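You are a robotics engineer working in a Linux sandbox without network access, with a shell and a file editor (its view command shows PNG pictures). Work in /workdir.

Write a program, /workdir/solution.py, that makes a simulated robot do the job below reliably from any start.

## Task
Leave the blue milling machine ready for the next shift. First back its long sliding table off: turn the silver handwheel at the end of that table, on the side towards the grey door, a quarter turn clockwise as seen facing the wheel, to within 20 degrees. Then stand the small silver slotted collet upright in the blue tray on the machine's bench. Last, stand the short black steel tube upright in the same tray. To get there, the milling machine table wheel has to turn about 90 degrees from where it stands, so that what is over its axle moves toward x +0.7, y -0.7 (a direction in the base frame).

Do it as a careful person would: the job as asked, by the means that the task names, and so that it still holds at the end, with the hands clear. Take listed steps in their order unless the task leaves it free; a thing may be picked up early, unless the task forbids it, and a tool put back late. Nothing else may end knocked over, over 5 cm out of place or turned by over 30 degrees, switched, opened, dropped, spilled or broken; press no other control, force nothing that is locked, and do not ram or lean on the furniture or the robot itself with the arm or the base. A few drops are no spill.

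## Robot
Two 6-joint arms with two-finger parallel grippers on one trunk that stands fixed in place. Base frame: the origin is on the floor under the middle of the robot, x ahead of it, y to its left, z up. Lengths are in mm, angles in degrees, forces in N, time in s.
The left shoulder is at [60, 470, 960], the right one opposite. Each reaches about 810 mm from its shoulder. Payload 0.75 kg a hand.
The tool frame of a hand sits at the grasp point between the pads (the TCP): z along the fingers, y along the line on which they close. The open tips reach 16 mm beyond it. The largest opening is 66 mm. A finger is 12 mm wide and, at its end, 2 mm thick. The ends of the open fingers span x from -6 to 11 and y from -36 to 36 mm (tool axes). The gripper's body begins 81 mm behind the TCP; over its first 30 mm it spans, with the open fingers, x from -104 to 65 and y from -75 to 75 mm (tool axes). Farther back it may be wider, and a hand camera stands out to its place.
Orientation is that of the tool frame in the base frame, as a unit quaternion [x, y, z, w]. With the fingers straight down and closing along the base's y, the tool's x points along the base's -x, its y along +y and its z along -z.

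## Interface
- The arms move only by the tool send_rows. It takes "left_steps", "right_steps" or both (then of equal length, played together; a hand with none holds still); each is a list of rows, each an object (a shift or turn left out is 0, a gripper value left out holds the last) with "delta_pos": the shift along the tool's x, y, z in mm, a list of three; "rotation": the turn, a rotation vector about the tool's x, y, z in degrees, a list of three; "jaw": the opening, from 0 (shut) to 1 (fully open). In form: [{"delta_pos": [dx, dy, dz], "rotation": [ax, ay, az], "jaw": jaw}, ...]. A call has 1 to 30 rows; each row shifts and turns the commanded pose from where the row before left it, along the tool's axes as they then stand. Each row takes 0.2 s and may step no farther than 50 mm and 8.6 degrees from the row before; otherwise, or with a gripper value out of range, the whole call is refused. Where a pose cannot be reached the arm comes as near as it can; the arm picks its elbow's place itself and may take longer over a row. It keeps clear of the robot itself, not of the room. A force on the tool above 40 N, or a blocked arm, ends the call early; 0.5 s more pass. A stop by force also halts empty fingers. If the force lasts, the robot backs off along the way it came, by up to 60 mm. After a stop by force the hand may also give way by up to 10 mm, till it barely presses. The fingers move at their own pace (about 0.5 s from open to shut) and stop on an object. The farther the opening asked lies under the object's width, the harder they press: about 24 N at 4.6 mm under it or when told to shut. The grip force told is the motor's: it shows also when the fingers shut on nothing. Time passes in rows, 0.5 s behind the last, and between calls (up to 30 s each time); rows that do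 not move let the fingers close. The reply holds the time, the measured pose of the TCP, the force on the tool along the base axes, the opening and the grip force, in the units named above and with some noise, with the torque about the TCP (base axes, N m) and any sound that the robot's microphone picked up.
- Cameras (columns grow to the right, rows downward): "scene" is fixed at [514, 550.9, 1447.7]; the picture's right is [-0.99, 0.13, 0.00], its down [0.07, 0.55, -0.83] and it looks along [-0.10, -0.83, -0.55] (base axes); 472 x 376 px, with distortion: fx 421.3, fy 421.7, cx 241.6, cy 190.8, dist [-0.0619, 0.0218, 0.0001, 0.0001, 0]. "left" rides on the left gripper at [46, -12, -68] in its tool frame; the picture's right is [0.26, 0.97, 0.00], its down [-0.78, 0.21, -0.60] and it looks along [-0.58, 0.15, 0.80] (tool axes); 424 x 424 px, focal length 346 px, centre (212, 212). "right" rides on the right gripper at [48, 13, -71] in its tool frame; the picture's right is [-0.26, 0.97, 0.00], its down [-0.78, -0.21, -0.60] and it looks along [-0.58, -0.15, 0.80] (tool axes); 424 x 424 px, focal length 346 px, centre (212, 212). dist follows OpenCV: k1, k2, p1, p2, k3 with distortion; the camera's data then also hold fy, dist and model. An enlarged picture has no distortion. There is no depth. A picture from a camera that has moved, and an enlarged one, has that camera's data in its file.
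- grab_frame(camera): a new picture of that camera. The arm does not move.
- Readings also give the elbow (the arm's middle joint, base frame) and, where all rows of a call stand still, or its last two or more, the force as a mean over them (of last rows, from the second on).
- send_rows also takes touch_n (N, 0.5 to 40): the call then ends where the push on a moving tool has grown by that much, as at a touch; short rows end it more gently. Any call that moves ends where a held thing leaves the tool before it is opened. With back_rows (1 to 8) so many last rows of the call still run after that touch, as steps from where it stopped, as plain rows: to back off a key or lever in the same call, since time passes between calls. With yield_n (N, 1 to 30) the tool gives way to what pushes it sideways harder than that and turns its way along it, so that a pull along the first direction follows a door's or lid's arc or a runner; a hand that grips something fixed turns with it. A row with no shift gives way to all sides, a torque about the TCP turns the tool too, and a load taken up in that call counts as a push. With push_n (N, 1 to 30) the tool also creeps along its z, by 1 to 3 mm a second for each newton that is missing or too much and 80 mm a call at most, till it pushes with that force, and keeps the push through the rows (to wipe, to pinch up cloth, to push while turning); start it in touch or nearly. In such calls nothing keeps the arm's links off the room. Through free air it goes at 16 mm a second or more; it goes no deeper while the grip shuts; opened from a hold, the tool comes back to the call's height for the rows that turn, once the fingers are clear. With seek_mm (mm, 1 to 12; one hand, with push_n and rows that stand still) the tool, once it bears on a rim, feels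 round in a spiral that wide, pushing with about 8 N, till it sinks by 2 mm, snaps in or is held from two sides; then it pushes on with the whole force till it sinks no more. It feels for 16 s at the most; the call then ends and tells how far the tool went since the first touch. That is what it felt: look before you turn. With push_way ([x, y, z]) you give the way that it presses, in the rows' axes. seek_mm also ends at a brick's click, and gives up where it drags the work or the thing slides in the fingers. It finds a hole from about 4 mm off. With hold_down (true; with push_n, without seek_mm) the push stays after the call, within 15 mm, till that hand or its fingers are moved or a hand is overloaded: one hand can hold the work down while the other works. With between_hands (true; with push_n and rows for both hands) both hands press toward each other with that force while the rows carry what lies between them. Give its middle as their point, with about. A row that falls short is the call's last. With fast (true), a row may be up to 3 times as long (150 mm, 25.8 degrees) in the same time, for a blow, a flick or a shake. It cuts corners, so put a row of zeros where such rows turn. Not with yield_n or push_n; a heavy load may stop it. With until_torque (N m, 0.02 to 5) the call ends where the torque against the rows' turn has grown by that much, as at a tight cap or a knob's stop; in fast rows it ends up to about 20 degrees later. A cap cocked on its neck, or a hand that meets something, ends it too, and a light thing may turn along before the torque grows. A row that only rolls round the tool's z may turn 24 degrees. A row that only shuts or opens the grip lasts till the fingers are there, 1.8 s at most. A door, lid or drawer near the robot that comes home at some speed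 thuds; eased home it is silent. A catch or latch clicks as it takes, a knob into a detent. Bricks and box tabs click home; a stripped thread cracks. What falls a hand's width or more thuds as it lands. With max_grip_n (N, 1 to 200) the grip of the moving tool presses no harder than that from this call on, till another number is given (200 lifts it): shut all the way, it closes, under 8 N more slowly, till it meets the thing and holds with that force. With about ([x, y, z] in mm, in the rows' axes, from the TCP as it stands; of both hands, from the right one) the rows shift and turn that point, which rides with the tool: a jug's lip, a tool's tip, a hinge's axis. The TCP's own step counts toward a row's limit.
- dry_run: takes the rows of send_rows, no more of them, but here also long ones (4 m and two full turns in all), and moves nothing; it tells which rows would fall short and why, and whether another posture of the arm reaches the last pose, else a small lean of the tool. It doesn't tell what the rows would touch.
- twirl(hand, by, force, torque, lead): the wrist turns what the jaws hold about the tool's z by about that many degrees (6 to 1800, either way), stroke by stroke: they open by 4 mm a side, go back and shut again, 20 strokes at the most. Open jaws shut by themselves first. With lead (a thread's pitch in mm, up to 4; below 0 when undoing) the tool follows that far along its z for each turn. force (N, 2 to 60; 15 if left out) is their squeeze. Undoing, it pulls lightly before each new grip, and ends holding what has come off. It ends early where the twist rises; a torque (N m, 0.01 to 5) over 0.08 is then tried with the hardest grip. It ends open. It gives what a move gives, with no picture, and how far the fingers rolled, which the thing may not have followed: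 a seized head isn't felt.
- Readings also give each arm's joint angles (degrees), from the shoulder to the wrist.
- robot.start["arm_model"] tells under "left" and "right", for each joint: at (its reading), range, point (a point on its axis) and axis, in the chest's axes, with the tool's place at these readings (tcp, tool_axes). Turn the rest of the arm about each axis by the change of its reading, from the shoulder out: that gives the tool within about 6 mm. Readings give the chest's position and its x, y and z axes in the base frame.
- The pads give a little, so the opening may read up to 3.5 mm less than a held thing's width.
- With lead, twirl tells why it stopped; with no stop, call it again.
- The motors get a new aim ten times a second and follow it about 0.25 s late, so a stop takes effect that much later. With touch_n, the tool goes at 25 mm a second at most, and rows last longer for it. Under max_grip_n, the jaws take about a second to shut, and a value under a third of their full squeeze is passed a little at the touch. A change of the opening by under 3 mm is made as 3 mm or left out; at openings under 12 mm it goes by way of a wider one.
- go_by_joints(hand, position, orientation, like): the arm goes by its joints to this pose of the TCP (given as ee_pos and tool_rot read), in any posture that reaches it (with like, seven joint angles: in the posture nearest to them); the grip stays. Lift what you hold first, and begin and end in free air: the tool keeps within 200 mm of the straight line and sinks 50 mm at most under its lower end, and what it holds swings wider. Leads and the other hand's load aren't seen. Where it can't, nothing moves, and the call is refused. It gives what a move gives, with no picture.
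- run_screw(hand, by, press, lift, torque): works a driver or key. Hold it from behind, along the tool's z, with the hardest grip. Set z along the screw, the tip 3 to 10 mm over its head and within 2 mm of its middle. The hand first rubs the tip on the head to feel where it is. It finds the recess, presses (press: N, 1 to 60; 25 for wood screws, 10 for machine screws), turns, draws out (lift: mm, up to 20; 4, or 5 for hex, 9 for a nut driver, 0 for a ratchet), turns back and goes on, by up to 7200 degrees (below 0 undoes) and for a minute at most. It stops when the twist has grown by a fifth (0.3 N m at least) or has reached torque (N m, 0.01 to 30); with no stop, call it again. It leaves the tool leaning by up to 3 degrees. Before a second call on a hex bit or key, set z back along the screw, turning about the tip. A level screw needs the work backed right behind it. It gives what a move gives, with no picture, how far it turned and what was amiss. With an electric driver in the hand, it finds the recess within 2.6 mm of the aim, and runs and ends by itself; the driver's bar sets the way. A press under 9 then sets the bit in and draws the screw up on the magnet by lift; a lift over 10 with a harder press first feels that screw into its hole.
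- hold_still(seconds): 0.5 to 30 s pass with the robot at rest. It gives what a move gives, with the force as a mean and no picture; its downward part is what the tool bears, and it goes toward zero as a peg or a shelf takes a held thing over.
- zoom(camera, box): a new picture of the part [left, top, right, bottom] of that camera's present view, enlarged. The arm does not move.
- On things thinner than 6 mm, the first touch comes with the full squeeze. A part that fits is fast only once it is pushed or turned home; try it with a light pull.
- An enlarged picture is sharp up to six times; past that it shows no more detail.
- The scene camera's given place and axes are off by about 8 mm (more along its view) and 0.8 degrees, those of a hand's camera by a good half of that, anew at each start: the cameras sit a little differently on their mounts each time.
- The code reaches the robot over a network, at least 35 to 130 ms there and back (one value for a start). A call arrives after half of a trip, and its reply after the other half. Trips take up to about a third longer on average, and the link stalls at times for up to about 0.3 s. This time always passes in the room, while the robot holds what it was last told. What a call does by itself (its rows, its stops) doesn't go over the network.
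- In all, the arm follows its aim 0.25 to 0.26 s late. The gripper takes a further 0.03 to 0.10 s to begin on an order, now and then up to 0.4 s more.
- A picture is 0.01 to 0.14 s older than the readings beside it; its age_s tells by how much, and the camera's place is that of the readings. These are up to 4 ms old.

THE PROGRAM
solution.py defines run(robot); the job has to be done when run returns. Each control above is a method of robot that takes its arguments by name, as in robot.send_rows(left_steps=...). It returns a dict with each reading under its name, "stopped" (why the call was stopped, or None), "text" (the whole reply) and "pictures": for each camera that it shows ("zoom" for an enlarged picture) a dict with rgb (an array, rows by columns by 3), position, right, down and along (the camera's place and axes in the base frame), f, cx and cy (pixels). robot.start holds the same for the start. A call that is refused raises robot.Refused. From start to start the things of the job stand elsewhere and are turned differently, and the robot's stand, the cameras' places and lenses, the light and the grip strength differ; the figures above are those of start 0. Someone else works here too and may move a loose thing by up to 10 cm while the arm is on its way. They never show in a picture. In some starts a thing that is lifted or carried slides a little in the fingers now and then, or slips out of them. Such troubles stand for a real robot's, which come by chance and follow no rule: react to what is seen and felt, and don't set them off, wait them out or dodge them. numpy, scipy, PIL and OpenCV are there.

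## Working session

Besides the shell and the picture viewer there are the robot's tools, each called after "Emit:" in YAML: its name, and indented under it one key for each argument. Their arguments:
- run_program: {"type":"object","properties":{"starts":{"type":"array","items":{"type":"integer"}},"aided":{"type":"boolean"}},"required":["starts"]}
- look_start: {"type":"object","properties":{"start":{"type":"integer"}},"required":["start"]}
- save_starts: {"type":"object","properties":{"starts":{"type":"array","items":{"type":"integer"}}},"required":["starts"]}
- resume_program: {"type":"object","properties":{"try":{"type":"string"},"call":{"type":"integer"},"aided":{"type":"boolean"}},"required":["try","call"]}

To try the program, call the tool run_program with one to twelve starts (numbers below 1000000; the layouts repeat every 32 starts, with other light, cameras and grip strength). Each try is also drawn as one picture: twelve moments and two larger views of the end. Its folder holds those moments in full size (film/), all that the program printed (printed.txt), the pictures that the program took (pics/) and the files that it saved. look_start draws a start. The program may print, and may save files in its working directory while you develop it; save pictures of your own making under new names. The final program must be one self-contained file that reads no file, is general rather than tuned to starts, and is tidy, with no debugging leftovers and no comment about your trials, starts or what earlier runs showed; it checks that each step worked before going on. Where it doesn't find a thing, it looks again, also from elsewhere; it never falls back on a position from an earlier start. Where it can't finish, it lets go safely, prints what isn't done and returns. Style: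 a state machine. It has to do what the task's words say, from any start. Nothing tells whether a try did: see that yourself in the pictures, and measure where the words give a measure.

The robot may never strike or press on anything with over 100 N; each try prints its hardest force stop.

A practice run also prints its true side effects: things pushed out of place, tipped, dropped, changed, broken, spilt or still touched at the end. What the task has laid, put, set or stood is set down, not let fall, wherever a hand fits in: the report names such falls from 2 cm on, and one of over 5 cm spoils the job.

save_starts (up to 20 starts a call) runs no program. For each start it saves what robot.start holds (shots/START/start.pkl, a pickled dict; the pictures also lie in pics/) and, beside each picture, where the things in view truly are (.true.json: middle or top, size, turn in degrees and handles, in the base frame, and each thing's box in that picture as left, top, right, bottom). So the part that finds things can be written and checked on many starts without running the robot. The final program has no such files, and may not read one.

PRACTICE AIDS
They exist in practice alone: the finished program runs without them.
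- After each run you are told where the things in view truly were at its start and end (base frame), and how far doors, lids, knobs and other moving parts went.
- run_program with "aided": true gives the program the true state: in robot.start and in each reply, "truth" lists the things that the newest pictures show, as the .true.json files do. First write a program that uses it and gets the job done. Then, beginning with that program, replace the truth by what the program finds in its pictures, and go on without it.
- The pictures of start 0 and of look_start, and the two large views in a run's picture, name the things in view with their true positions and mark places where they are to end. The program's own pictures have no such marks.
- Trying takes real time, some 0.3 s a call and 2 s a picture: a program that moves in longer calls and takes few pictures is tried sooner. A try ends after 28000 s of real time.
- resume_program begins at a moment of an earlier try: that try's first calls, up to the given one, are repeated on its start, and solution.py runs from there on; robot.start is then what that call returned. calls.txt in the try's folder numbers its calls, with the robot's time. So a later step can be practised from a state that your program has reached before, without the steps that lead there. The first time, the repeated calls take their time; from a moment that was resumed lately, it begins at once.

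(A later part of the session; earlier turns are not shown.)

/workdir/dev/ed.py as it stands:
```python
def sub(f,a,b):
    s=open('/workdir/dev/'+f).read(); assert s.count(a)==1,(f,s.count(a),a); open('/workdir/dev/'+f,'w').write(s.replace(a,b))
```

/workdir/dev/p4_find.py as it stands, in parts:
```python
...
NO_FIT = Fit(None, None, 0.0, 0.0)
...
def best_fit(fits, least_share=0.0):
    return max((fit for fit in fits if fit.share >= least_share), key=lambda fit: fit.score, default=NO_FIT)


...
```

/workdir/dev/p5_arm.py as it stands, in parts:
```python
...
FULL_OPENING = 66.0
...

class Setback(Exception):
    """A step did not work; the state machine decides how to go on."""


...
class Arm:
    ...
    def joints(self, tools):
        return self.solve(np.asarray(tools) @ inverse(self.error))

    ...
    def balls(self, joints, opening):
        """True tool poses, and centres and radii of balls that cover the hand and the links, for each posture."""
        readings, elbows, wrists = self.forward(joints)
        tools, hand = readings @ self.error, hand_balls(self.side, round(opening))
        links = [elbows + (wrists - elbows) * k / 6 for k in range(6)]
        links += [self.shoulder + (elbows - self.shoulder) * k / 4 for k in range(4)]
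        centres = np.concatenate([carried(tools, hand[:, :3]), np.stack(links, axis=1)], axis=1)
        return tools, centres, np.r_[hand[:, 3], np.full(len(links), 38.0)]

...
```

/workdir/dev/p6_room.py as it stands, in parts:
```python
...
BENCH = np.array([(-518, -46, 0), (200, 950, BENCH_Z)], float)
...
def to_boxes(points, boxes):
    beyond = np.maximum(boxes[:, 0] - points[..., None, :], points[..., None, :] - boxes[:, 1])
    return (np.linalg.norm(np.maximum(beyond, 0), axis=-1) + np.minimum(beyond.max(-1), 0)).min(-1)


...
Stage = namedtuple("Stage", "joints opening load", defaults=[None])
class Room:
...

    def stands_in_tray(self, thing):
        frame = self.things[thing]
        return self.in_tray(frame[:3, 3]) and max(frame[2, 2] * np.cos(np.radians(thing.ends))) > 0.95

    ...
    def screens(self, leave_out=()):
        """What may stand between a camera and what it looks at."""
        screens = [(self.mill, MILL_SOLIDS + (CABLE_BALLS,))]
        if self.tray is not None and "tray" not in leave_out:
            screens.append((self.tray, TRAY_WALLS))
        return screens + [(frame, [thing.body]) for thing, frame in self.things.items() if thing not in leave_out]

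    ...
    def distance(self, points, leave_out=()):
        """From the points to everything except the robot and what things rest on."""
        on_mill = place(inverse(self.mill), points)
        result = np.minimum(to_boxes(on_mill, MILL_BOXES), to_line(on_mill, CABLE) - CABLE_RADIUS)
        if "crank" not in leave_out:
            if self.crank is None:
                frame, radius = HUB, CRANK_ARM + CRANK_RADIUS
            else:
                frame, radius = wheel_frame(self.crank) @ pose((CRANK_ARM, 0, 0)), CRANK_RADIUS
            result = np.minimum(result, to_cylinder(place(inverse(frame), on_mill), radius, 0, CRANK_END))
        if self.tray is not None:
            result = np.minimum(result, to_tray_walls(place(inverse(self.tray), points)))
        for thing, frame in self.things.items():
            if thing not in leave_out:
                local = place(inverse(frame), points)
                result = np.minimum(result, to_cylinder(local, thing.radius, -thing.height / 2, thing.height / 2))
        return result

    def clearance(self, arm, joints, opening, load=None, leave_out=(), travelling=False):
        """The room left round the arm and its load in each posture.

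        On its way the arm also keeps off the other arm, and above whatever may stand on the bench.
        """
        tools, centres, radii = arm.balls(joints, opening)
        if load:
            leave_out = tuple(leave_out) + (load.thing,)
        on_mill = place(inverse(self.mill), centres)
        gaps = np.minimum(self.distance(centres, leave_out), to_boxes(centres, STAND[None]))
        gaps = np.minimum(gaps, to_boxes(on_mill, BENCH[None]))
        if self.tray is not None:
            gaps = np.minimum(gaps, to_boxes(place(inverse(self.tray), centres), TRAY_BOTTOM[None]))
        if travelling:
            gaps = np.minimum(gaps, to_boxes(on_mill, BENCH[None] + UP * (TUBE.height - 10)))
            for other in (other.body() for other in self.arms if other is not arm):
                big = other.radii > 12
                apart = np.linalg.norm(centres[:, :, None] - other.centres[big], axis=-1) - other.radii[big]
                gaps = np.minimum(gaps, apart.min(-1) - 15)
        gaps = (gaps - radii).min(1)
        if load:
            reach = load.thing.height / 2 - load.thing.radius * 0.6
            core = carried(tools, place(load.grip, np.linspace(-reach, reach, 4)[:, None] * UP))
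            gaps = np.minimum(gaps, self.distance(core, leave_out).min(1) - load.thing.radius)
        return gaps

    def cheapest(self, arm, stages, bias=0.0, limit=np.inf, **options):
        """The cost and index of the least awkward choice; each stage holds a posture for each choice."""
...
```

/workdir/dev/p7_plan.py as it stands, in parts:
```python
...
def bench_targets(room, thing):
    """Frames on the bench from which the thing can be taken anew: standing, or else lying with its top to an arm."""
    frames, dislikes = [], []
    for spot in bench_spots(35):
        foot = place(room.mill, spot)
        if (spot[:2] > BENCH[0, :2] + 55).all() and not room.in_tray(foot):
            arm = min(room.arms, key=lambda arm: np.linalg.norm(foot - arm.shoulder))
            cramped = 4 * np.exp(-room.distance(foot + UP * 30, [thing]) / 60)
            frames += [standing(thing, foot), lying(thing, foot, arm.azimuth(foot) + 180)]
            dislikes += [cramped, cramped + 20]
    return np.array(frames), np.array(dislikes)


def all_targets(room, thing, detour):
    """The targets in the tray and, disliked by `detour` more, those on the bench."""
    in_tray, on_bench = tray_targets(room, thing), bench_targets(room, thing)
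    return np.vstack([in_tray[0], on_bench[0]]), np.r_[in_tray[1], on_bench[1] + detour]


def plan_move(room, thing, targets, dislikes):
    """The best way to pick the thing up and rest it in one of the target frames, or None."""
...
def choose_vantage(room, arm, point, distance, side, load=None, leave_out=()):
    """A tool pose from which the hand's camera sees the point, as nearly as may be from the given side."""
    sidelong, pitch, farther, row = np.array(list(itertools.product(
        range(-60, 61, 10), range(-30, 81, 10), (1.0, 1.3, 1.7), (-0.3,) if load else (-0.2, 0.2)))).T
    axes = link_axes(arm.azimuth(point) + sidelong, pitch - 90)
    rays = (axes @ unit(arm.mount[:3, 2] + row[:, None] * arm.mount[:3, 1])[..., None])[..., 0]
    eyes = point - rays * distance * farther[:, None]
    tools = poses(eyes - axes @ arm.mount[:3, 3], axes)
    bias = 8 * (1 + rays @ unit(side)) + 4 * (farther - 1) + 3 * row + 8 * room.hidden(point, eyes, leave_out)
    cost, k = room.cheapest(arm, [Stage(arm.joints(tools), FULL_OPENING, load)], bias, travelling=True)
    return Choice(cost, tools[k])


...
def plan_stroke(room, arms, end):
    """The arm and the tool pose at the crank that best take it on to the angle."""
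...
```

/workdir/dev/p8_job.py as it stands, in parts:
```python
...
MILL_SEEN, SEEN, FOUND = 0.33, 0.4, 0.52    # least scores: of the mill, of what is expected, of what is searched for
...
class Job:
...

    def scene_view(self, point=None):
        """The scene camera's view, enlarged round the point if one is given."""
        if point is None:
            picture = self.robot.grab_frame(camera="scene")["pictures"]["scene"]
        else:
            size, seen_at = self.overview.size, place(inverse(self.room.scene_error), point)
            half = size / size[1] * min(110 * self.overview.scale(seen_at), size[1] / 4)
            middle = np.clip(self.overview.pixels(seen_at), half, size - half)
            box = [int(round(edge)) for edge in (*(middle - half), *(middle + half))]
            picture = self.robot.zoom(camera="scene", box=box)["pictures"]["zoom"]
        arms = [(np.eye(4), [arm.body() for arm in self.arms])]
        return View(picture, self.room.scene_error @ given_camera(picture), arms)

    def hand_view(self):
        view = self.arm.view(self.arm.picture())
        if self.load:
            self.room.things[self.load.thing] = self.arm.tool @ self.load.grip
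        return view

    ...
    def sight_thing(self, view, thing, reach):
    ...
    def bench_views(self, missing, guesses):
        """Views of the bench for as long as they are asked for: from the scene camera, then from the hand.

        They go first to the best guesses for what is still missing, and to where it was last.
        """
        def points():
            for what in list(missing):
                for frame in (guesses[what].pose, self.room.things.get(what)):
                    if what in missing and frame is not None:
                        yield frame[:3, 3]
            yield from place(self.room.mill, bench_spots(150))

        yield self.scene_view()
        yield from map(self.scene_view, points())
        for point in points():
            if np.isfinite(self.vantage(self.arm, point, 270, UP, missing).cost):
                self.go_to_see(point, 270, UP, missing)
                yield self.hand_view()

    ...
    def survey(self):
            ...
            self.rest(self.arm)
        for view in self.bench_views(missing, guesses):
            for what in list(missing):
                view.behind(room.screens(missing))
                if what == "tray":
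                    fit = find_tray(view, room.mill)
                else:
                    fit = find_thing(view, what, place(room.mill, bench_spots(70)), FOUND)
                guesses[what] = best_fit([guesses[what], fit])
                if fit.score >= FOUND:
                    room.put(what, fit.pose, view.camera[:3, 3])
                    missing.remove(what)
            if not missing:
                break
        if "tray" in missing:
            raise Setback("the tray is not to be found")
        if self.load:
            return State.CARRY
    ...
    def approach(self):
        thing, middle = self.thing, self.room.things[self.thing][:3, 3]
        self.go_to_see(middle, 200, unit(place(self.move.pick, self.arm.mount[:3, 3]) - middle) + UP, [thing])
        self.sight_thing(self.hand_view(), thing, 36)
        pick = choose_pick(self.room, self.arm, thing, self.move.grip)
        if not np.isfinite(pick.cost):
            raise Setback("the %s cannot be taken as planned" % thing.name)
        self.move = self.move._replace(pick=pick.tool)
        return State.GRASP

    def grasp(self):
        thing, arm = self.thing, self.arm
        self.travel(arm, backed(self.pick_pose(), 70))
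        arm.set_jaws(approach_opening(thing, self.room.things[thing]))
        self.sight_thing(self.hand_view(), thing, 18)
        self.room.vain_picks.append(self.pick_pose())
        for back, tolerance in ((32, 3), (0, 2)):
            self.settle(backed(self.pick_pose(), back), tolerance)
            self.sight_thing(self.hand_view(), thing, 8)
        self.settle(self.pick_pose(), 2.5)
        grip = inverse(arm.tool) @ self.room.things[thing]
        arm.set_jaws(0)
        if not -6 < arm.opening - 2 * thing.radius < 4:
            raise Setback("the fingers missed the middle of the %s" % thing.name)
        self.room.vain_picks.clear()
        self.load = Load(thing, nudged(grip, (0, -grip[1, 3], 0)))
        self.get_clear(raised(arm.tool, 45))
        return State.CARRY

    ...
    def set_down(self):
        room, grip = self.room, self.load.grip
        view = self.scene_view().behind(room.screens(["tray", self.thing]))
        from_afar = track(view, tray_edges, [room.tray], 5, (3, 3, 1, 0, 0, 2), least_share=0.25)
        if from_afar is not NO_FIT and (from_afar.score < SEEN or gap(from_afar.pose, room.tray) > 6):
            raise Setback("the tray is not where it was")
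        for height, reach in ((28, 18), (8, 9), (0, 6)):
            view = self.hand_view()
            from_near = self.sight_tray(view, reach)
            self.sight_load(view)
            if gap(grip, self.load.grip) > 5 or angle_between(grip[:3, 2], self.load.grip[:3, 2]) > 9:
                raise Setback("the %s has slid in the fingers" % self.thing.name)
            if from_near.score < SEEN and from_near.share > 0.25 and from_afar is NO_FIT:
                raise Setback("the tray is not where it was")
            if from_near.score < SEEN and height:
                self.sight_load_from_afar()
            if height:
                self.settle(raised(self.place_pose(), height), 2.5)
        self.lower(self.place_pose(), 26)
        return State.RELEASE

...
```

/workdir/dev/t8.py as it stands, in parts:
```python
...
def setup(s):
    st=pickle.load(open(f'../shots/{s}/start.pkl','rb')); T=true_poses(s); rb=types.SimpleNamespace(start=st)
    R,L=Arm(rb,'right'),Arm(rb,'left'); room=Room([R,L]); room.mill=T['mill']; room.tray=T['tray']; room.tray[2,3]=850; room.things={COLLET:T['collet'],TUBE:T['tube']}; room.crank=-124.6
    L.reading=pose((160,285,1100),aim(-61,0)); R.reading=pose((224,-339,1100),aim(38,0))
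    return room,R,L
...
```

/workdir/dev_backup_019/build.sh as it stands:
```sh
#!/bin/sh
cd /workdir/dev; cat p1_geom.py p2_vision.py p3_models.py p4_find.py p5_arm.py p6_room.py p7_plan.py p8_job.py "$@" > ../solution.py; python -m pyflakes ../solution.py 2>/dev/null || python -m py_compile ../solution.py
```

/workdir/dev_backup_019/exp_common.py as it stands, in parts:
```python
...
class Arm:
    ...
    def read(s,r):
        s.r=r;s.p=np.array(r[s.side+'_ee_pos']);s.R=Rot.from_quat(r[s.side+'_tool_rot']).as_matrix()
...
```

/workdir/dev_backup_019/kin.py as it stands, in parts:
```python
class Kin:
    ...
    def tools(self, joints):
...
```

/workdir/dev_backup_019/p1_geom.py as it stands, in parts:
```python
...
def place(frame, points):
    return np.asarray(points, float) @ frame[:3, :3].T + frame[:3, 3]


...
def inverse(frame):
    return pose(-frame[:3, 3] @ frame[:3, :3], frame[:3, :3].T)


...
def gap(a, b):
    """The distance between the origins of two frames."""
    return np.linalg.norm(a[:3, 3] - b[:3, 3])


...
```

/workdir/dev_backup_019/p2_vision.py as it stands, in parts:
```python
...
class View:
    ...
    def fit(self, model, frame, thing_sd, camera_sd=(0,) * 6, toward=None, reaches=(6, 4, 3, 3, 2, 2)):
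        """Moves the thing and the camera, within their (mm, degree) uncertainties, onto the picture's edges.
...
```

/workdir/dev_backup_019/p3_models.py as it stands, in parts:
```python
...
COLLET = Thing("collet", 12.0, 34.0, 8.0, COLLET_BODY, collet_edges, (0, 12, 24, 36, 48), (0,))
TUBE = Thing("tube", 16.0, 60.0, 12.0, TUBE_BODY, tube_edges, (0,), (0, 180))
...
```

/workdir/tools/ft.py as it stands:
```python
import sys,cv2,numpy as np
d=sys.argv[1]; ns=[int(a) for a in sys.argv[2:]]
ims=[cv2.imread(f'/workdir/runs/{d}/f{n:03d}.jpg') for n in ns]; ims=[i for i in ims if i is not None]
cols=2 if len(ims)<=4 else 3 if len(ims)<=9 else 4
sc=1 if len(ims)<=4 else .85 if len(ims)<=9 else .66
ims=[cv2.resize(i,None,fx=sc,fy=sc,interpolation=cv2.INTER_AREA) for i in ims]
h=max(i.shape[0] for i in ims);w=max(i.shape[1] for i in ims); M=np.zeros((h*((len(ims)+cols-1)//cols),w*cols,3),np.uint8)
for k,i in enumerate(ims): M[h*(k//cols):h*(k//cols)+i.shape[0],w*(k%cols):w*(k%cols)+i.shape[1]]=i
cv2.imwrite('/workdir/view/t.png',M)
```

```bash
cd /workdir/runs; grep -v '^      t' 021_start1/log.txt | grep -n '' | sed -n '143,185p' | cut -c1-150; python ../tools/ft.py 021_start1 79 80 81; cp ../view/t.png ../view/a.png;  python ../tools/ft.py 021_start13 174 175 184 185
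```

```text
143:    #83 search tray_edges 0.17/0.35 (array([461.7, -94.8, 850. ]), array([-0.,  0.,  1.]))
144:    #84 search tray_edges 0.09/0.38 (array([355.8,  16.6, 850. ]), array([-0., -0.,  1.]))
145:    #85 search tray_edges 0.19/0.32 (array([ 406.3, -172.1,  850. ]), array([-0.,  0.,  1.]))
146:    #86 search tray_edges 0.23/0.36 (array([477.4, -72.4, 850. ]), array([-0.,  0.,  1.]))
147:    #87 search tray_edges 0.00/0.00 
148:    #88 search tray_edges 0.27/0.52 (array([ 613.5, -156.2,  850. ]), array([ 0., -0.,  1.]))
149:    #89 search tray_edges 0.06/0.30 (array([783.3, -19.9, 850. ]), array([0., 0., 1.]))
150:    #90 search tray_edges 0.00/0.00 
151:    #91 search tray_edges 0.28/0.82 (array([ 717.8, -144.6,  850. ]), array([ 0., -0.,  1.]))
152:    #92 search tray_edges 0.24/0.55 (array([747.9, -55. , 850. ]), array([-0., -0.,  1.]))
153:    #93 search tray_edges 0.00/0.00 
154:    #94 search tray_edges 0.29/0.33 (array([ 630.4, -102.1,  850. ]), array([ 0., -0.,  1.]))
155:    #95 search tray_edges 0.00/0.00 
156:    #96 search tray_edges 0.61/0.49 (array([ 432. , -154.3,  846.1]), array([ 0., -0.,  1.]))
157:CARRY cpu 76 err [ 0.6  2.6 -0.5] [ 0.8 -0.  -1.7]
158:    #97 track collet_edges 0.84/0.79 at [194.4  16.9 892.8] moved [ 0.1  0.4 -0.1] [0.2 0.3 0.3] hand [ 0. -0.  0.] [0. 0. 0.]
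159:SET_DOWN cpu 77 err [ 0.6  2.6 -0.5] [ 0.8 -0.  -1.7]
160:    #98 track tray_edges 0.04/0.29 at [ 432.  -153.1  850.1] moved [0.1 1.2 0.1] [ 0.  0. -0.] hand [-0.  0.  0.] [0. 0. 0.]
161:  SETBACK the tray is not where it was
162:RECOVER cpu 77 err [ 0.6  2.6 -0.5] [ 0.8 -0.  -1.7]
163:SURVEY cpu 77 err [ 0.6  2.6 -0.5] [ 0.8 -0.  -1.7]
164:    #99 search tray_edges 0.23/0.37 (array([ 432., -123.,  850.]), array([-0.,  0.,  1.]))
165:    #100 search tray_edges 0.15/0.41 (array([ 404.2, -162.5,  850. ]), array([-0.,  0.,  1.]))
166:    #101 search tray_edges 0.18/0.67 (array([ 340.3, -148.6,  850. ]), array([ 0., -0.,  1.]))
167:    #102 search tray_edges 0.13/0.79 (array([296.1, -54.4, 850. ]), array([0., 0., 1.]))
168:    #103 search tray_edges 0.12/0.45 (array([335.1,  23.4, 850.1]), array([-0., -0.,  1.]))
169:    #104 search tray_edges 0.13/0.39 (array([ 443.4, -164.5,  850. ]), array([-0.,  0.,  1.]))
170:    #105 search tray_edges 0.11/0.40 (array([413.4,   1.4, 850. ]), array([ 0., -0.,  1.]))
171:    #106 search tray_edges 0.00/0.00 
172:    #107 search tray_edges 0.35/0.37 (array([ 613.4, -115.4,  850. ]), array([-0., -0.,  1.]))
173:    #108 search tray_edges 0.19/0.44 (array([764.7, -64.3, 850. ]), array([-0., -0.,  1.]))
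174:    #109 search tray_edges 0.00/0.00 
175:    #110 search tray_edges 0.28/0.83 (array([ 717.8, -144.6,  850. ]), array([ 0., -0.,  1.]))
176:    #111 search tray_edges 0.21/0.56 (array([747.7, -61.8, 850.1]), array([-0.,  0.,  1.]))
177:    #112 search tray_edges 0.00/0.00 
178:    #113 search tray_edges 0.49/0.36 (array([ 516.2, -149.6,  849.9]), array([-0.,  0.,  1.]))
179:    #114 search tray_edges 0.81/0.34 (array([ 478.4, -120.9,  849.3]), array([0., 0., 1.]))
180:CARRY cpu 93 err [ 0.6  2.6 -0.5] [ 0.8 -0.  -1.7]
181:    #115 track collet_edges 0.84/0.79 at [ 312.9 -131.9 1027.6] moved [-0.2  0.2 -0.2] [-0.4  0.3 -0.7] hand [ 0.  0. -0.] [0. 0. 0.]
182:SET_DOWN cpu 94 err [ 0.6  2.6 -0.5] [ 0.8 -0.  -1.7]
183:    #116 track tray_edges 0.16/0.26 at [ 480.6 -123.8  850. ] moved [ 2.3 -2.9 -0. ] [0. 0. 1.] hand [-0.  0.  0.] [0. 0. 0.]
184:  SETBACK the tray is not where it was
185:RECOVER cpu 94 err [ 0.6  2.6 -0.5] [ 0.8 -0.  -1.7]
```

View /workdir/view/a.png

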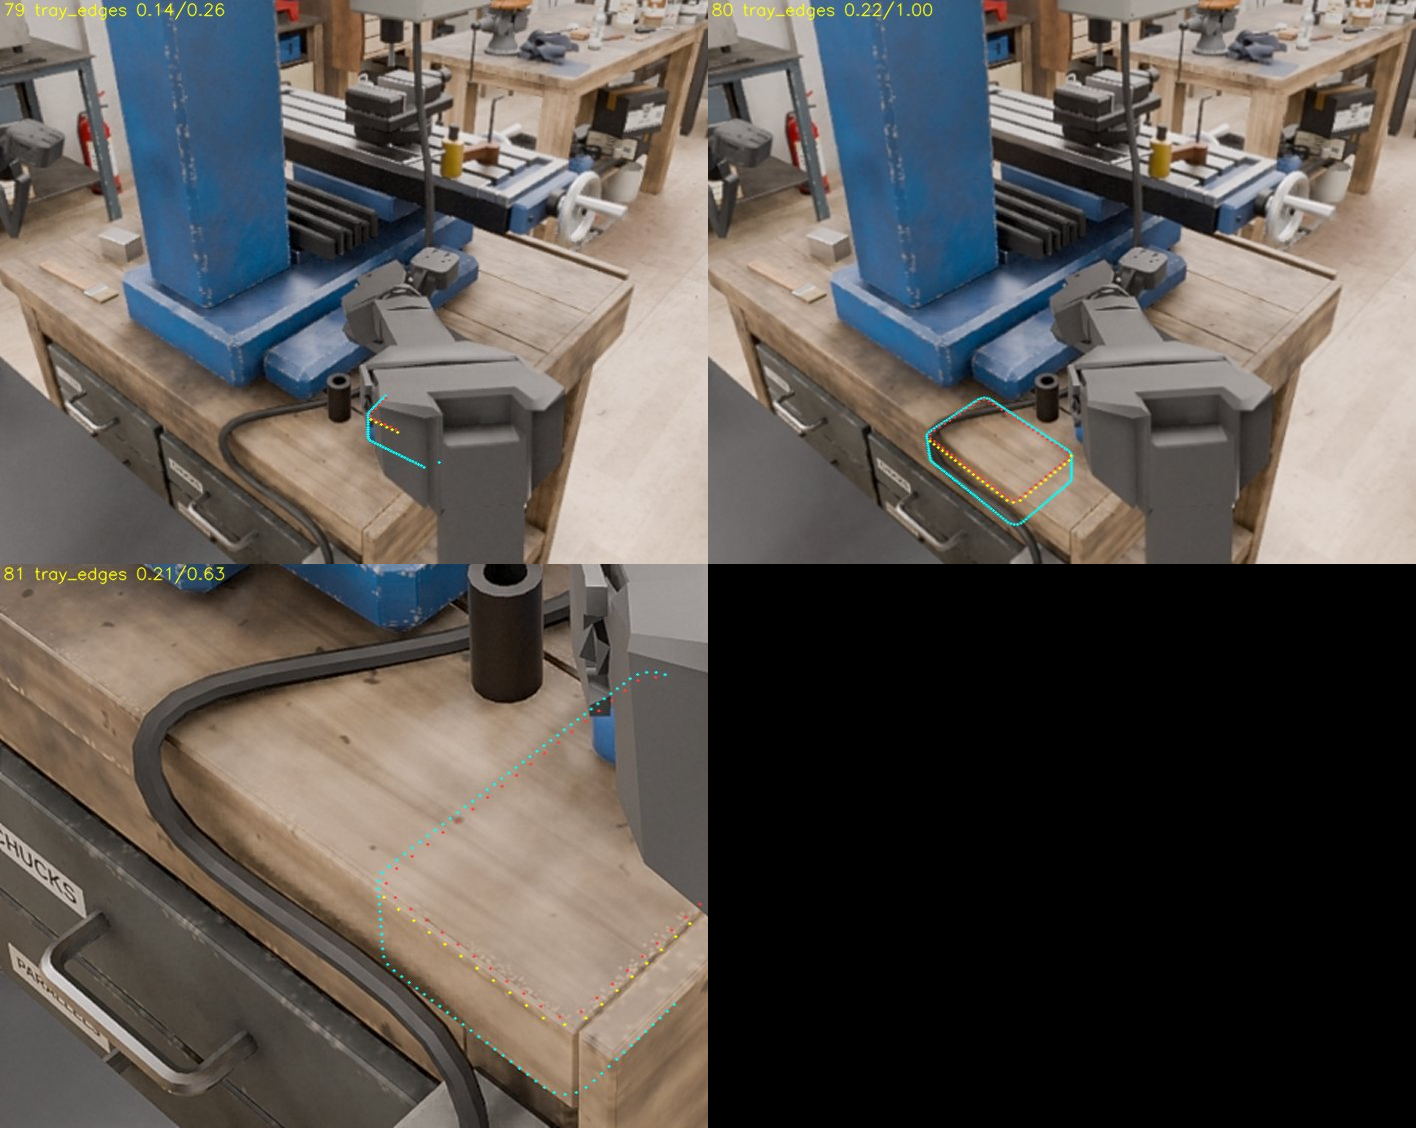

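View /workdir/view/t.png

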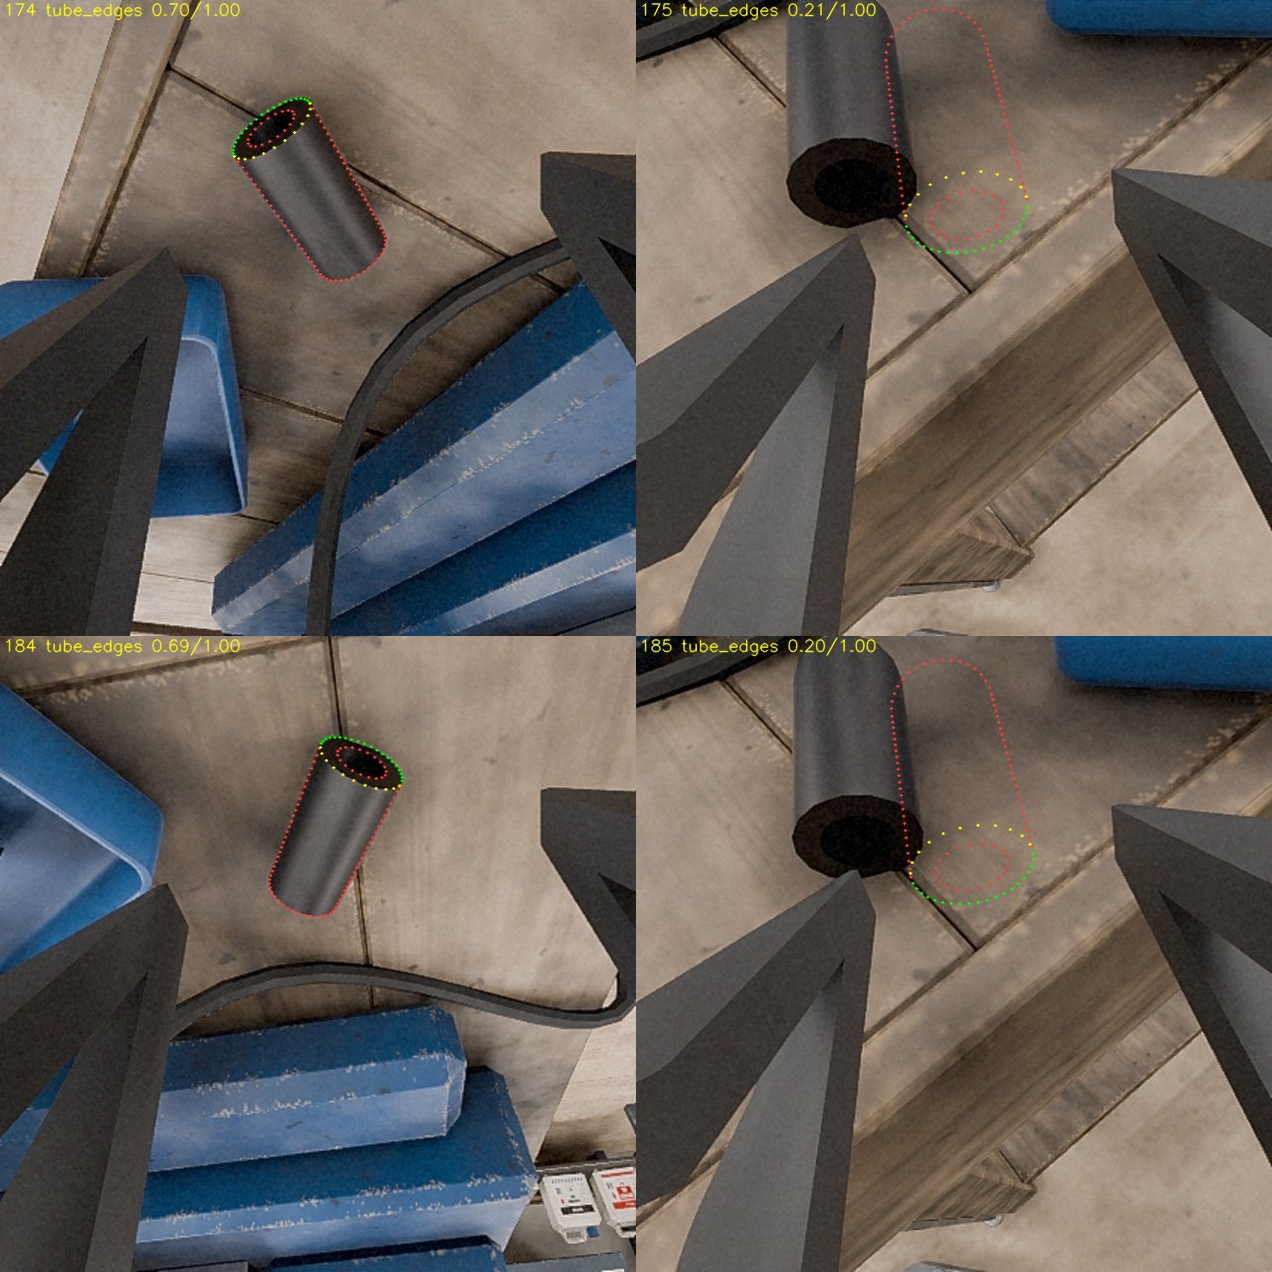

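```bash
cd /workdir/runs; for d in 021_start27 021_start10; do echo == $d; grep -v '^      t' $d/log.txt | grep -B3 '^PLAN' | grep '#' | awk '{split($4,a,"/"); if (a[1]>=0.52) print}' | cut -c1-110; done; grep -v '^      t' 021_start1/log.txt | grep -n -B8 'SETBACK the crank' | cut -c1-150;  grep -v '^      t' 020_start31/log.txt | grep -n -B8 'SETBACK the crank' | cut -c1-150
```

```text
== 021_start27
    #19 search collet_edges 0.69/1.00 (array([440.6,  60.8, 867.5]), array([-0.,  0.,  1.]))
    #128 search collet_edges 0.56/1.00 (array([1106.7, -228.4,  869.1]), array([ 0.2, -1. ,  0.1]))
    #129 track collet_edges 0.57/1.00 at [1106.9 -228.4  869.4] moved [0.3 0.  0.3] [  2.  -11.8  -0.1] hand [
    #130 track collet_edges 0.57/1.00 at [1109.  -228.   871.8] moved [2.4 0.4 2.8] [-3.9 23.  -1.6] hand [ 0.
    #188 track collet_edges 0.52/0.84 at [586.2   8.8 862.4] moved [-0.9 -0.8 -0. ] [-1.2  5.5 -1.3] hand [ 0.
    #189 track collet_edges 0.52/0.81 at [588.1  11.5 863.6] moved [1.  1.9 1.2] [ 6.2 -8.8  0.7] hand [ 0. -0
    #269 search collet_edges 0.56/1.00 (array([ 902.4, -540.9,  863.1]), array([ 0.7, -0.7, -0.1]))
    #270 track collet_edges 0.54/1.00 at [ 903.5 -541.9  863.5] moved [ 1.  -0.9  0.4] [ 1.8  1.8 -0.9] hand [
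    #342 search collet_edges 0.52/1.00 (array([ 897.6, -535.7,  863. ]), array([ 0.7, -0.7, -0. ]))
    #343 track collet_edges 0.58/1.00 at [ 897.1 -535.9  863.6] moved [-0.5 -0.2  0.6] [ 1.1  1.3 -0.4] hand [
    #415 search collet_edges 0.54/1.00 (array([1002.1, -313. ,  862. ]), array([-0.2, -1. ,  0.1]))
    #416 track collet_edges 0.57/1.00 at [1000.9 -312.5  862. ] moved [-1.2  0.5 -0. ] [-2.1 -0.7  0.5] hand [
    #823 search collet_edges 0.52/1.00 (array([ 838.9, -493.5,  860. ]), array([ 0.7, -0.8, -0. ]))
    #824 track collet_edges 0.55/1.00 at [ 840.2 -493.3  859.2] moved [ 1.3  0.2 -0.9] [0.7 1.4 0.9] hand [ 0.
    #1003 search collet_edges 0.60/1.00 (array([ 896. , -534.3,  864.1]), array([ 0.5, -0.9, -0. ]))
    #1004 track collet_edges 0.62/1.00 at [ 896.  -534.2  864.3] moved [-0.1  0.   0.2] [ 13.  -20.3  -1. ] ha
    #1074 search collet_edges 0.56/1.00 (array([1002.3, -313.3,  862. ]), array([-0.2, -1. ,  0.1]))
    #1075 track collet_edges 0.53/1.00 at [1001.3 -312.8  861.9] moved [-1.   0.4 -0. ] [-2.5 -0.2  0.6] hand 
    #1076 track collet_edges 0.53/1.00 at [1001.5 -313.5  862.5] moved [-0.8 -0.3  0.5] [ 0.6 -1.3  0.3] hand 
== 021_start10
    #11 search tube_edges 0.72/1.00 (array([378.8,  20.3, 880.8]), array([ 0., -0.,  1.]))
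    #12 search collet_edges 0.78/1.00 (array([431.5, -86.1, 867.9]), array([-0., -0.,  1.]))
    #25 search collet_edges 0.65/1.00 (array([400.1, -79.9, 862.5]), array([-1. ,  0. ,  0.1]))
    #26 track collet_edges 0.64/1.00 at [400.2 -80.3 863. ] moved [ 0.2 -0.5  0.5] [-0.3  0.5  0.3] hand [ 0. 
    #44 search tray_edges 0.66/0.76 (array([ 578.6, -222.3,  849.9]), array([-0., -0.,  1.]))
    #45 search tube_edges 0.71/1.00 (array([376.1,  26.3, 880.8]), array([ 0., -0.,  1.]))
    #115 track tube_edges 0.53/0.88 at [457.9   3.4 869.2] moved [-2.8  3.6  0.2] [ 0.  -0.1  2.4] hand [-0. -
    #190 search tube_edges 0.62/0.47 (array([589.8,  16.7, 881.7]), array([0., 0., 1.]))
    #261 search tube_edges 0.59/0.47 (array([583.4,  22.7, 881.6]), array([0., 0., 1.]))
    #323 search tube_edges 0.54/0.89 (array([471.1,  -4.5, 866.3]), array([-0.8,  0.5,  0. ]))
    #324 track tube_edges 0.54/0.88 at [472.   -5.  866.3] moved [ 0.8 -0.5  0. ] [ 0.2 -0.2 -0.4] hand [-0. -
    #325 track tube_edges 0.54/0.89 at [472.1  -5.1 866.3] moved [ 0.9 -0.6  0. ] [ 0.2 -0.2 -0.5] hand [-0. -
    #498 search tube_edges 0.59/0.47 (array([583.5,  15.6, 881.7]), array([0., 0., 1.]))
    #561 track tube_edges 0.53/0.90 at [462.1   2.3 867.3] moved [-0.5  0.4  0. ] [-0.1  0.   1.6] hand [-0. -
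    #562 track tube_edges 0.54/0.90 at [462.1   2.3 867.3] moved [-0.5  0.4  0. ] [ 0.1 -0.1  1.7] hand [-0. -
    #627 track tube_edges 0.54/0.89 at [462.1   0.7 868.2] moved [-0.3  1.6  0.2] [-0.4 -0.1  3.3] hand [-0. -
    #628 track tube_edges 0.54/0.89 at [461.9   0.9 868.2] moved [-0.5  1.9  0.2] [-0.4 -0.1  3.5] hand [-0. -
    #724 search tube_edges 0.54/0.90 (array([ 682.1, -273.9,  864.3]), array([-0.9,  0.5,  0.1]))
    #725 track tube_edges 0.55/0.90 at [ 682.2 -272.9  864. ] moved [ 0.2  1.1 -0.3] [0.5 0.2 1. ] hand [-0. -
    #726 track tube_edges 0.54/0.90 at [ 682.3 -272.7  863.9] moved [ 0.2  1.3 -0.4] [0.3 0.3 0.7] hand [-0. -
    #799 search tube_edges 0.53/0.93 (array([ 408.4, -134.2,  863.9]), array([0.7, 0.7, 0. ]))
    #800 track tube_edges 0.53/0.93 at [ 408.2 -134.   863. ] moved [-0.2  0.3 -0.9] [ 0.1 -0.4 -0.1] hand [0.
    #801 track tube_edges 0.53/0.93 at [ 408.3 -134.   863.2] moved [-0.1  0.2 -0.7] [ 0.  -0.5 -0.1] hand [0.
    #816 search tube_edges 0.52/0.46 (array([503.8,  -9.8, 880. ]), array([-0.,  0.,  1.]))
13-    mount right 4 [ 0.6 -0.2 -0.2]
14-    #3 wheel 0.63/0.84 angle -126.2 moved [ 0.8 -3.8  0. ] hand [-0.2  0.8  2.4] [-1.  -1.3  2. ]
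15-    mount right 5 [ 0.7 -0.2 -0.1]
16-    #4 wheel 0.62/0.82 angle -125.2 moved [0.1 0.3 0. ] hand [-0.2 -0.7 -1.7] [ 0.   0.4 -0.1]
17-TURN_CRANK cpu 10 err [2.2 0.9 2.7] [ 0.3  0.9 -2.4]
18-READ_WHEEL cpu 10 err [2.2 0.9 2.7] [ 0.3  0.9 -2.4]
19-    mount right 6 [ 0.8 -0.3  0.2]
20-    #5 wheel 0.59/0.98 angle 171.4 moved [-0.5  1.6  0. ] hand [ 0.1 -0.2 -1.7] [-0.2  1.   0.2]
21:  SETBACK the crank is not where it was
13-    mount right 4 [ 8.4  0.9 -8.4]
14-    #3 wheel 0.63/0.82 angle -125.1 moved [ 1.6 -5.3  0. ] hand [-0.3  1.1  5. ] [-0.  -1.8  1.7]
15-    mount right 5 [ 8.4  0.9 -8.4]
16-    #4 wheel 0.61/0.83 angle -125.7 moved [ 0.1 -0.4  0. ] hand [-0.2  1.1  0.4] [0.1 0.2 0.3]
17-TURN_CRANK cpu 9 err [-0.2 -2.8 -1.4] [ 1.6 -0.1 -1.6]
18-READ_WHEEL cpu 10 err [-0.2 -2.8 -1.4] [ 1.6 -0.1 -1.6]
19-    mount right 6 [ 8.3  0.8 -8.3]
20-    #5 wheel 0.64/0.92 angle 170.2 moved [0.3 0.8 0. ] hand [-0.  -0.1 -4.5] [-0.7  1.5  0.4]
21:  SETBACK the crank is not where it was
```

```bash
cd /workdir/runs; sed -n '/^TURN_CRANK/,/^GRIP_CRANK/p' 020_start31/log.txt | cut -c1-190 | head -24; grep -l 'SETBACK the crank is not' 01[5-9]*/log.txt 02*/log.txt
```

```text
TURN_CRANK cpu 9 err [-0.2 -2.8 -1.4] [ 1.6 -0.1 -1.6]
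      t 33.5 r 4 at [ 726.4 -270.  1020.2] q [ 19.  40.  46. -14.  30. -66.] lead [ 0.2  2.9  0.4  0.2 -0.6  0.3] F [  8.   2. -10.] 18.1 10.3 [13.4] 
      t 35.4 r 4 at [ 721.  -269.8 1028.8] q [ 19.  41.  46. -13.  32. -67.] lead [ 0.3  2.9  0.4 -0.4 -0.4  1. ] F [30.  9.  1.] 17.5 11.0 [27.4] 
      t 36.7 r 4 at [ 718.8 -269.6 1033.7] q [ 19.  42.  45. -13.  34. -66.] lead [ 0.3  3.3  0.3 -0.1  0.1  0.3] F [18.  4. -8.] 17.5 10.6 [34.2] 
      t 38.1 r 4 at [ 718.  -269.5 1036.7] q [ 19.  42.  44. -13.  35. -66.] lead [ 0.3  3.8  0.6 -0.3 -0.6  0.3] F [ 15.   3. -11.] 17.5 10.8 [38.0] 
      t 39.5 r 4 at [ 717.2 -269.2 1040.9] q [ 19.  42.  43. -13.  36. -66.] lead [ 0.3  4.   0.3 -0.2 -0.8  0.2] F [ 13.   4. -10.] 17.7 11.8 [43.4] 
      t 40.8 r 4 at [ 716.5 -269.3 1044.4] q [ 19.  42.  43. -13.  37. -66.] lead [ 0.3  3.9 -0.2 -0.2 -1.   0.4] F [  5.   0. -13.] 17.7 11.6 [47.9] 
      t 42.2 r 4 at [ 717.1 -268.9 1055.2] q [ 19.  42.  42. -13.  37. -66.] lead [ 0.3  3.3  0.  -0.2 -0.8  0.1] F [29.  9.  0.] 17.3 11.4 [62.1] 
      t 43.2 r 2 at [ 717.  -268.6 1057.1] q [ 19.  42.  42. -13.  37. -66.] lead [-0.   0.9  0.5 -0.  -0.6  0.5] F [6. 3. 4.] 17.3 10.1 [64.1] 
      t 45.2 r 3 at [ 716.7 -268.6 1056.6] q [ 19.  42.  42. -13.  37. -66.] lead [ 0.   0.9  0.6 -0.3 -0.8  0.6] F [-13.  -5.  -6.] 65.9 0.1 [64.1] 
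      t 47.5 r 9 at [ 663.4 -277.  1091.4] q [ 20.  56.  57. -15.  35. -63.] lead [0.1 1.9 0.2 0.1 0.  0.1] F [21.  7.  6.] 65.9 0.1 [64.1] 
READ_WHEEL cpu 10 err [-0.2 -2.8 -1.4] [ 1.6 -0.1 -1.6]
      t 51.4 r 16 at [ 671.6 -336.6 1075.4] q [  0.  49.  52.  54.  54. -67.] lead [-0.1  0.1  0.3  0.5 -0.2 -0.5] F [-20.   2.  -5.] 65.9 0.1 [64.1] 
    mount right 6 [ 8.3  0.8 -8.3]
    #5 wheel 0.64/0.92 angle 170.2 moved [0.3 0.8 0. ] hand [-0.  -0.1 -4.5] [-0.7  1.5  0.4]
  SETBACK the crank is not where it was
RECOVER cpu 11 err [ 3.7 -3.   0.8] [ 1.   1.5 -1.2]
READ_WHEEL cpu 11 err [ 3.7 -3.   0.8] [ 1.   1.5 -1.2]
      t 54.6 r 6 at [ 662.2 -315.2 1105.7] q [  7.  53.  48.  31.  52. -40.] lead [ 0.3  2.2  0.7  0.1 -0.7 -0.2] F [ 0. -1. -8.] 65.9 0.0 [64.1] 
    #6 wheel 0.67/0.93 angle 170.3 moved [-1.1 -0.9  0. ] hand [0.1 0.1 1.9] [ 0.5 -1.2 -0.3]
GRIP_CRANK cpu 12 err [ 2.1 -3.  -0.2] [ 1.5  0.3 -1.3]
TURN_CRANK cpu 14 err [ 0.7 -3.7 -1.2] [ 1.8 -0.2 -1.6]
      t 70.5 r 4 at [ 718.4 -270.  1064.6] q [ 20.  44.  46. -22.  31. -58.] lead [-0.   3.1  0.4 -0.6 -1.3  0.4] F [12.  5. -6.] 18.1 10.2 [72.9] 
      t 72.3 r 4 at [ 722.4 -270.2 1073.7] q [ 20.  44.  46. -22.  30. -59.] lead [ 0.   2.9  0.2 -0.9 -1.   1. ] F [13.  4. -6.] 17.5 11.0 [85.0] 
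016_start1/log.txt
016_start2/log.txt
017_start17/log.txt
017_start18/log.txt
018_start26/log.txt
019_start31/log.txt
020_start31/log.txt
021_start1/log.txt
```

```bash
cd /workdir/runs; grep -n '^      t [0-9.]* l ' 021_start1/log.txt | cut -c1-150 | head; grep -n -B3 '#79 track' 021_start1/log.txt | cut -c1-170; ls 021_start1/film | head -14; python - <<'EOF'
import cv2,numpy as np,glob
fs=sorted(glob.glob('/workdir/runs/021_start1/film/*'))
im=[cv2.imread(f) for f in fs[5:7]]
print([i.shape for i in im]); cv2.imwrite('/workdir/view/t.png',np.hstack([cv2.resize(i,None,fx=.8,fy=.8) for i in im]))
import json
print(open(sorted(glob.glob('/workdir/runs/021_start1/pics/*scene*.json'))[1]).read()[:400])
EOF
```

```text
6:      t 6.1 l 14 at [ 161.7  277.8 1107.9] q [-61. 107.  96.  -1.  98.   1.] lead [ 0.   0.2  0.2 -0.1  0.2  0.1] F [  4. -10.  10.] 66.0 0.1  
233-    #78 track collet_edges 0.78/0.78 at [371.3 -71.3 907.9] moved [-0.1  0.3 -0.1] [-0.   0.1 -0. ] hand [ 0. -0. -0.] [0. 0. 0.]
234-      t 300.1 r 11 at [ 450.6 -128.5  941. ] q [ 47.  58.  77. -20.  51.  49.] lead [-0.5  1.  -0.1  1.2 -0.2 -1.2] F [13. 15.  0.] 22.1 25.2  
235-SET_DOWN cpu 59 err [ 0.6  2.6 -0.5] [ 0.8 -0.  -1.7]
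236:    #79 track tray_edges 0.14/0.26 at [ 479.8 -126.8  850.1] moved [ 0.9 -0.3  0.1] [ 0.   0.  -0.3] hand [-0.  0.  0.] [0. 0. 0.]
00_0s.png
01_48s.png
02_87s.png
03_150s.png
04_226s.png
05_286s.png
06_362s.png
07_414s.png
08_449s.png
09_504s.png
10_524s.png
11_576s.png
[(400, 640, 3), (400, 640, 3)]
{"position": [-86.4, -502.3, 1478.4], "right": [0.6609, -0.7505, 0.0], "down": [-0.3958, -0.3486, -0.8496], "along": [0.6376, 0.5615, -0.5275], "f": 453.9, "cx": 241.6, "cy": 190.8, "fy": 454.3, "dist": [-0.0619, 0.0218, 0.0001, 0.0001, 0], "model": "radial", "age_s": 0.105}
```

View /workdir/view/t.png

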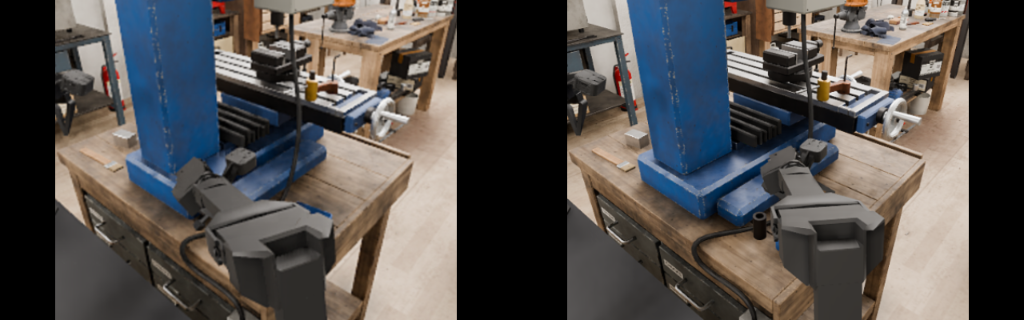

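```bash
cd /workdir/dev; python - <<'EOF'
from ed import sub
sub('p5_arm.py','''np.r_[hand[:, 3], np.full(len(links), 38.0)]''','''np.r_[hand[:, 3], FOREARM_RADII, UPPER_ARM_RADII]''')
sub('p5_arm.py','''

class Setback''','''FOREARM_RADII, UPPER_ARM_RADII = (72, 58, 46, 38, 38, 38), (45, 45, 45, 55)     # of balls along the links


class Setback''')
sub('p6_room.py','''        if self.tray is not None:
            result =''','''        if self.tray is not None and "tray" not in leave_out:
            result =''')
sub('p6_room.py','''    def stands_in_tray''','''    def off_bench(self, points):
        """How far outside the bench's outline the points are; below zero over the bench."""
        return to_boxes(place(inverse(self.mill), points)[..., :2], BENCH[None, :, :2])

    def has_place_for(self, frame, leave_out):
        """Whether something can be there: on the bench, and not inside something else."""
        return self.off_bench(frame[:3, 3]) < 0 and self.distance(frame[:3, 3], leave_out) > 5

    def stands_in_tray''')
sub('p7_plan.py','''        if (spot[:2] > BENCH[0, :2] + 55).all() and not''','''        if room.off_bench(foot) < -55 and not''')
sub('p7_plan.py','''    cost, k = room.cheapest(arm, [Stage(arm.joints(tools), FULL_OPENING, load)]''','''    if load:
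        bias += 0.2 * np.maximum(room.off_bench(tools[:, :3, 3]) + 40, 0)
    cost, k = room.cheapest(arm, [Stage(arm.joints(tools), FULL_OPENING, load)]''')
sub('p8_job.py','''        They go first to the best guesses for what is still missing, and to where it was last.
        """
        def points():
            for what in list(missing):
                for frame in (guesses[what].pose, self.room.things.get(what)):
''','''        They go first to where what is still missing was last, and to the best guesses for it.
        """
        last = {"tray": self.room.tray, **self.room.things}

        def points():
            for what in list(missing):
                for frame in (last.get(what), guesses[what].pose):
''')
sub('p8_job.py','''                guesses[what] = best_fit([guesses[what], fit])
''','''                if fit is NO_FIT or not room.has_place_for(fit.pose, missing):
                    continue
                guesses[what] = best_fit([guesses[what], fit])
''')
sub('p8_job.py','''    def scene_view(self''','''    def leeway(self, reach):
        """How far round its expected place something is looked for: farther after each setback."""
        return reach + 10 * min(self.tries, 3)

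    def scene_view(self''')
sub('p8_job.py','self.sight_thing(self.hand_view(), thing, 36)','self.sight_thing(self.hand_view(), thing, self.leeway(36))')
sub('p8_job.py','self.sight_thing(self.hand_view(), thing, 18)','self.sight_thing(self.hand_view(), thing, self.leeway(18))')
sub('p8_job.py','''        if from_afar is not NO_FIT and (from_afar.score < SEEN or gap(from_afar.pose, room.tray) > 6):
            raise Setback("the tray is not where it was")
        for height, reach in ((28, 18), (8, 9), (0, 6)):''','''        confirmed = from_afar.score >= SEEN and gap(from_afar.pose, room.tray) < 6
        if not confirmed and from_afar.share > 0.5 + 0.1 * self.tries:
            raise Setback("the tray is not where it was")
        for height, reach in ((28, self.leeway(18)), (8, 9), (0, 6)):''')
sub('p8_job.py','''            if from_near.score < SEEN and from_near.share > 0.25 and from_afar is NO_FIT:''','''            if not confirmed and from_near.score < SEEN and from_near.share > 0.25 + 0.05 * self.tries:''')
EOF
cat > t21.py <<'EOF'
from t8 import *
def one(s):
    room,R,L=setup(s); out='%d'%s
    for k in range(2):
        arm,hold=plan_stroke(room,room.arms,room.crank-45); out+=' %s%s'%(arm.side[0],arm.joints(hold)[0,2:5]); room.crank-=45
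    for th in (COLLET,TUBE):
        assert room.has_place_for(room.things[th],[th]); out+=' d%.0f'%room.distance(room.things[th][:3,3],[th])
        p=plan_move(room,th,*all_targets(room,th,50)); out+=' %s %.1f'%(p.arm.side[0],p.cost); room.things[th]=p.place@p.grip
    return out+' tray d%.0f off%.0f'%(room.distance(room.tray[:3,3],['tray',COLLET,TUBE]),room.off_bench(room.tray[:3,3]))
import multiprocessing as mp
with mp.get_context('fork').Pool(2) as p:
    for o in p.imap(one,range(32)): print(o,flush=True)
EOF
python t21.py
```

```text
0 r[ 50. -30.  49.] r[ 49. -28.  53.] d56 r 4.2 d78 r 1.0 tray d114 off-41
1 r[ 30. -51.  17.] r[ 28. -42.  29.] d38 r 1.8 d34 r 0.9 tray d95 off-65
2 r[ 30. -52.  17.] r[ 28. -42.  29.] d54 r 5.4 d77 r 8.2 tray d86 off-120
3 r[ 30. -52.  17.] r[ 28. -43.  29.] d128 r 2.4 d41 r 2.2 tray d98 off-78
4 r[ 42. -11.  32.] r[ 46. -10.  33.] d148 r 1.9 d29 r 2.9 tray d74 off-116
5 r[ 71. -10.  47.] r[ 62. -14.  61.] d129 r 1.8 d19 r 1.6 tray d103 off-85
6 r[ 69. -14.  49.] r[ 61. -14.  62.] d37 r 4.9 d55 r 0.9 tray d121 off-39
7 r[ 69. -14.  49.] r[ 61. -14.  62.] d79 r 1.8 d40 r 1.0 tray d82 off-68
8 r[ 30. -52.  17.] r[ 28. -42.  29.] d23 r 2.5 d102 r 2.3 tray d95 off-88
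9 r[ 30. -51.  17.] r[ 28. -42.  29.] d95 r 2.2 d32 r 2.2 tray d108 off-67
10 r[ 69. -14.  49.] r[ 61. -14.  62.] d86 r 1.8 d100 r 1.3 tray d95 off-97
11 r[ 41. -14.  26.] r[ 44. -24.  30.] d64 r 2.3 d100 r 1.6 tray d91 off-94
12 r[ 42. -11.  32.] r[ 46. -10.  33.] d119 r 1.7 d55 r 0.8 tray d86 off-71
13 r[ 69. -14.  49.] r[ 61. -14.  62.] d119 r 1.8 d46 r 0.9 tray d102 off-67
14 r[ 50. -30.  49.] r[ 49. -28.  53.] d85 r 2.7 d97 r 2.3 tray d89 off-94
15 r[ 69. -14.  49.] r[ 61. -14.  62.] d123 r 1.7 d33 r 1.6 tray d106 off-55
16 r[ 30. -51.  17.] r[ 28. -42.  29.] d76 r 2.9 d76 r 2.3 tray d108 off-82
17 r[30. -1. 23.] r[ 34. -27.  28.] d154 r 2.0 d32 r 3.4 tray d60 off-116
18 r[ 30. -52.  17.] r[ 28. -43.  29.] d72 r 2.6 d33 r 2.9 tray d98 off-92
19 r[ 50. -30.  49.] r[ 49. -28.  53.] d64 r 2.9 d161 r 2.7 tray d115 off-91
20 r[ 87. -11.  42.] r[ 81. -12.  55.] d39 r 2.0 d50 r 1.8 tray d92 off-109
21 r[ 71. -10.  47.] r[ 62. -14.  61.] d29 r 1.8 d104 r 0.7 tray d80 off-71
22 r[ 50. -30.  50.] r[ 49. -28.  53.] d68 r 5.1 d21 r 15.1 tray d108 off-98
23 r[ 30. -52.  17.] r[ 28. -42.  29.] d122 r 2.6 d45 r 2.7 tray d85 off-92
24 r[ 30. -52.  17.] r[ 28. -42.  29.] d51 r 2.6 d67 r 2.6 tray d84 off-91
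25 r[ 41. -14.  26.] r[ 44. -24.  30.] d50 r 2.1 d45 r 1.3 tray d127 off-51
26 r[ 42. -11.  32.] r[ 46. -10.  33.] d61 r 1.8 d66 r 1.1 tray d93 off-82
27 r[ 50. -30.  49.] r[ 49. -28.  53.] d126 r 2.6 d55 r 2.3 tray d89 off-85
28 r[ 50. -30.  49.] r[ 49. -28.  53.] d116 r 2.4 d75 r 2.7 tray d143 off-63
29 r[ 69. -14.  49.] r[ 61. -14.  62.] d110 r 2.3 d24 r 1.8 tray d92 off-114
30 r[ 30. -52.  17.] r[ 28. -43.  29.] d156 r 11.5 d19 r 7.0 tray d68 off-138
31 r[ 42. -11.  32.] r[ 46. -10.  33.] d45 r 1.7 d129 r 0.7 tray d80 off-71
```

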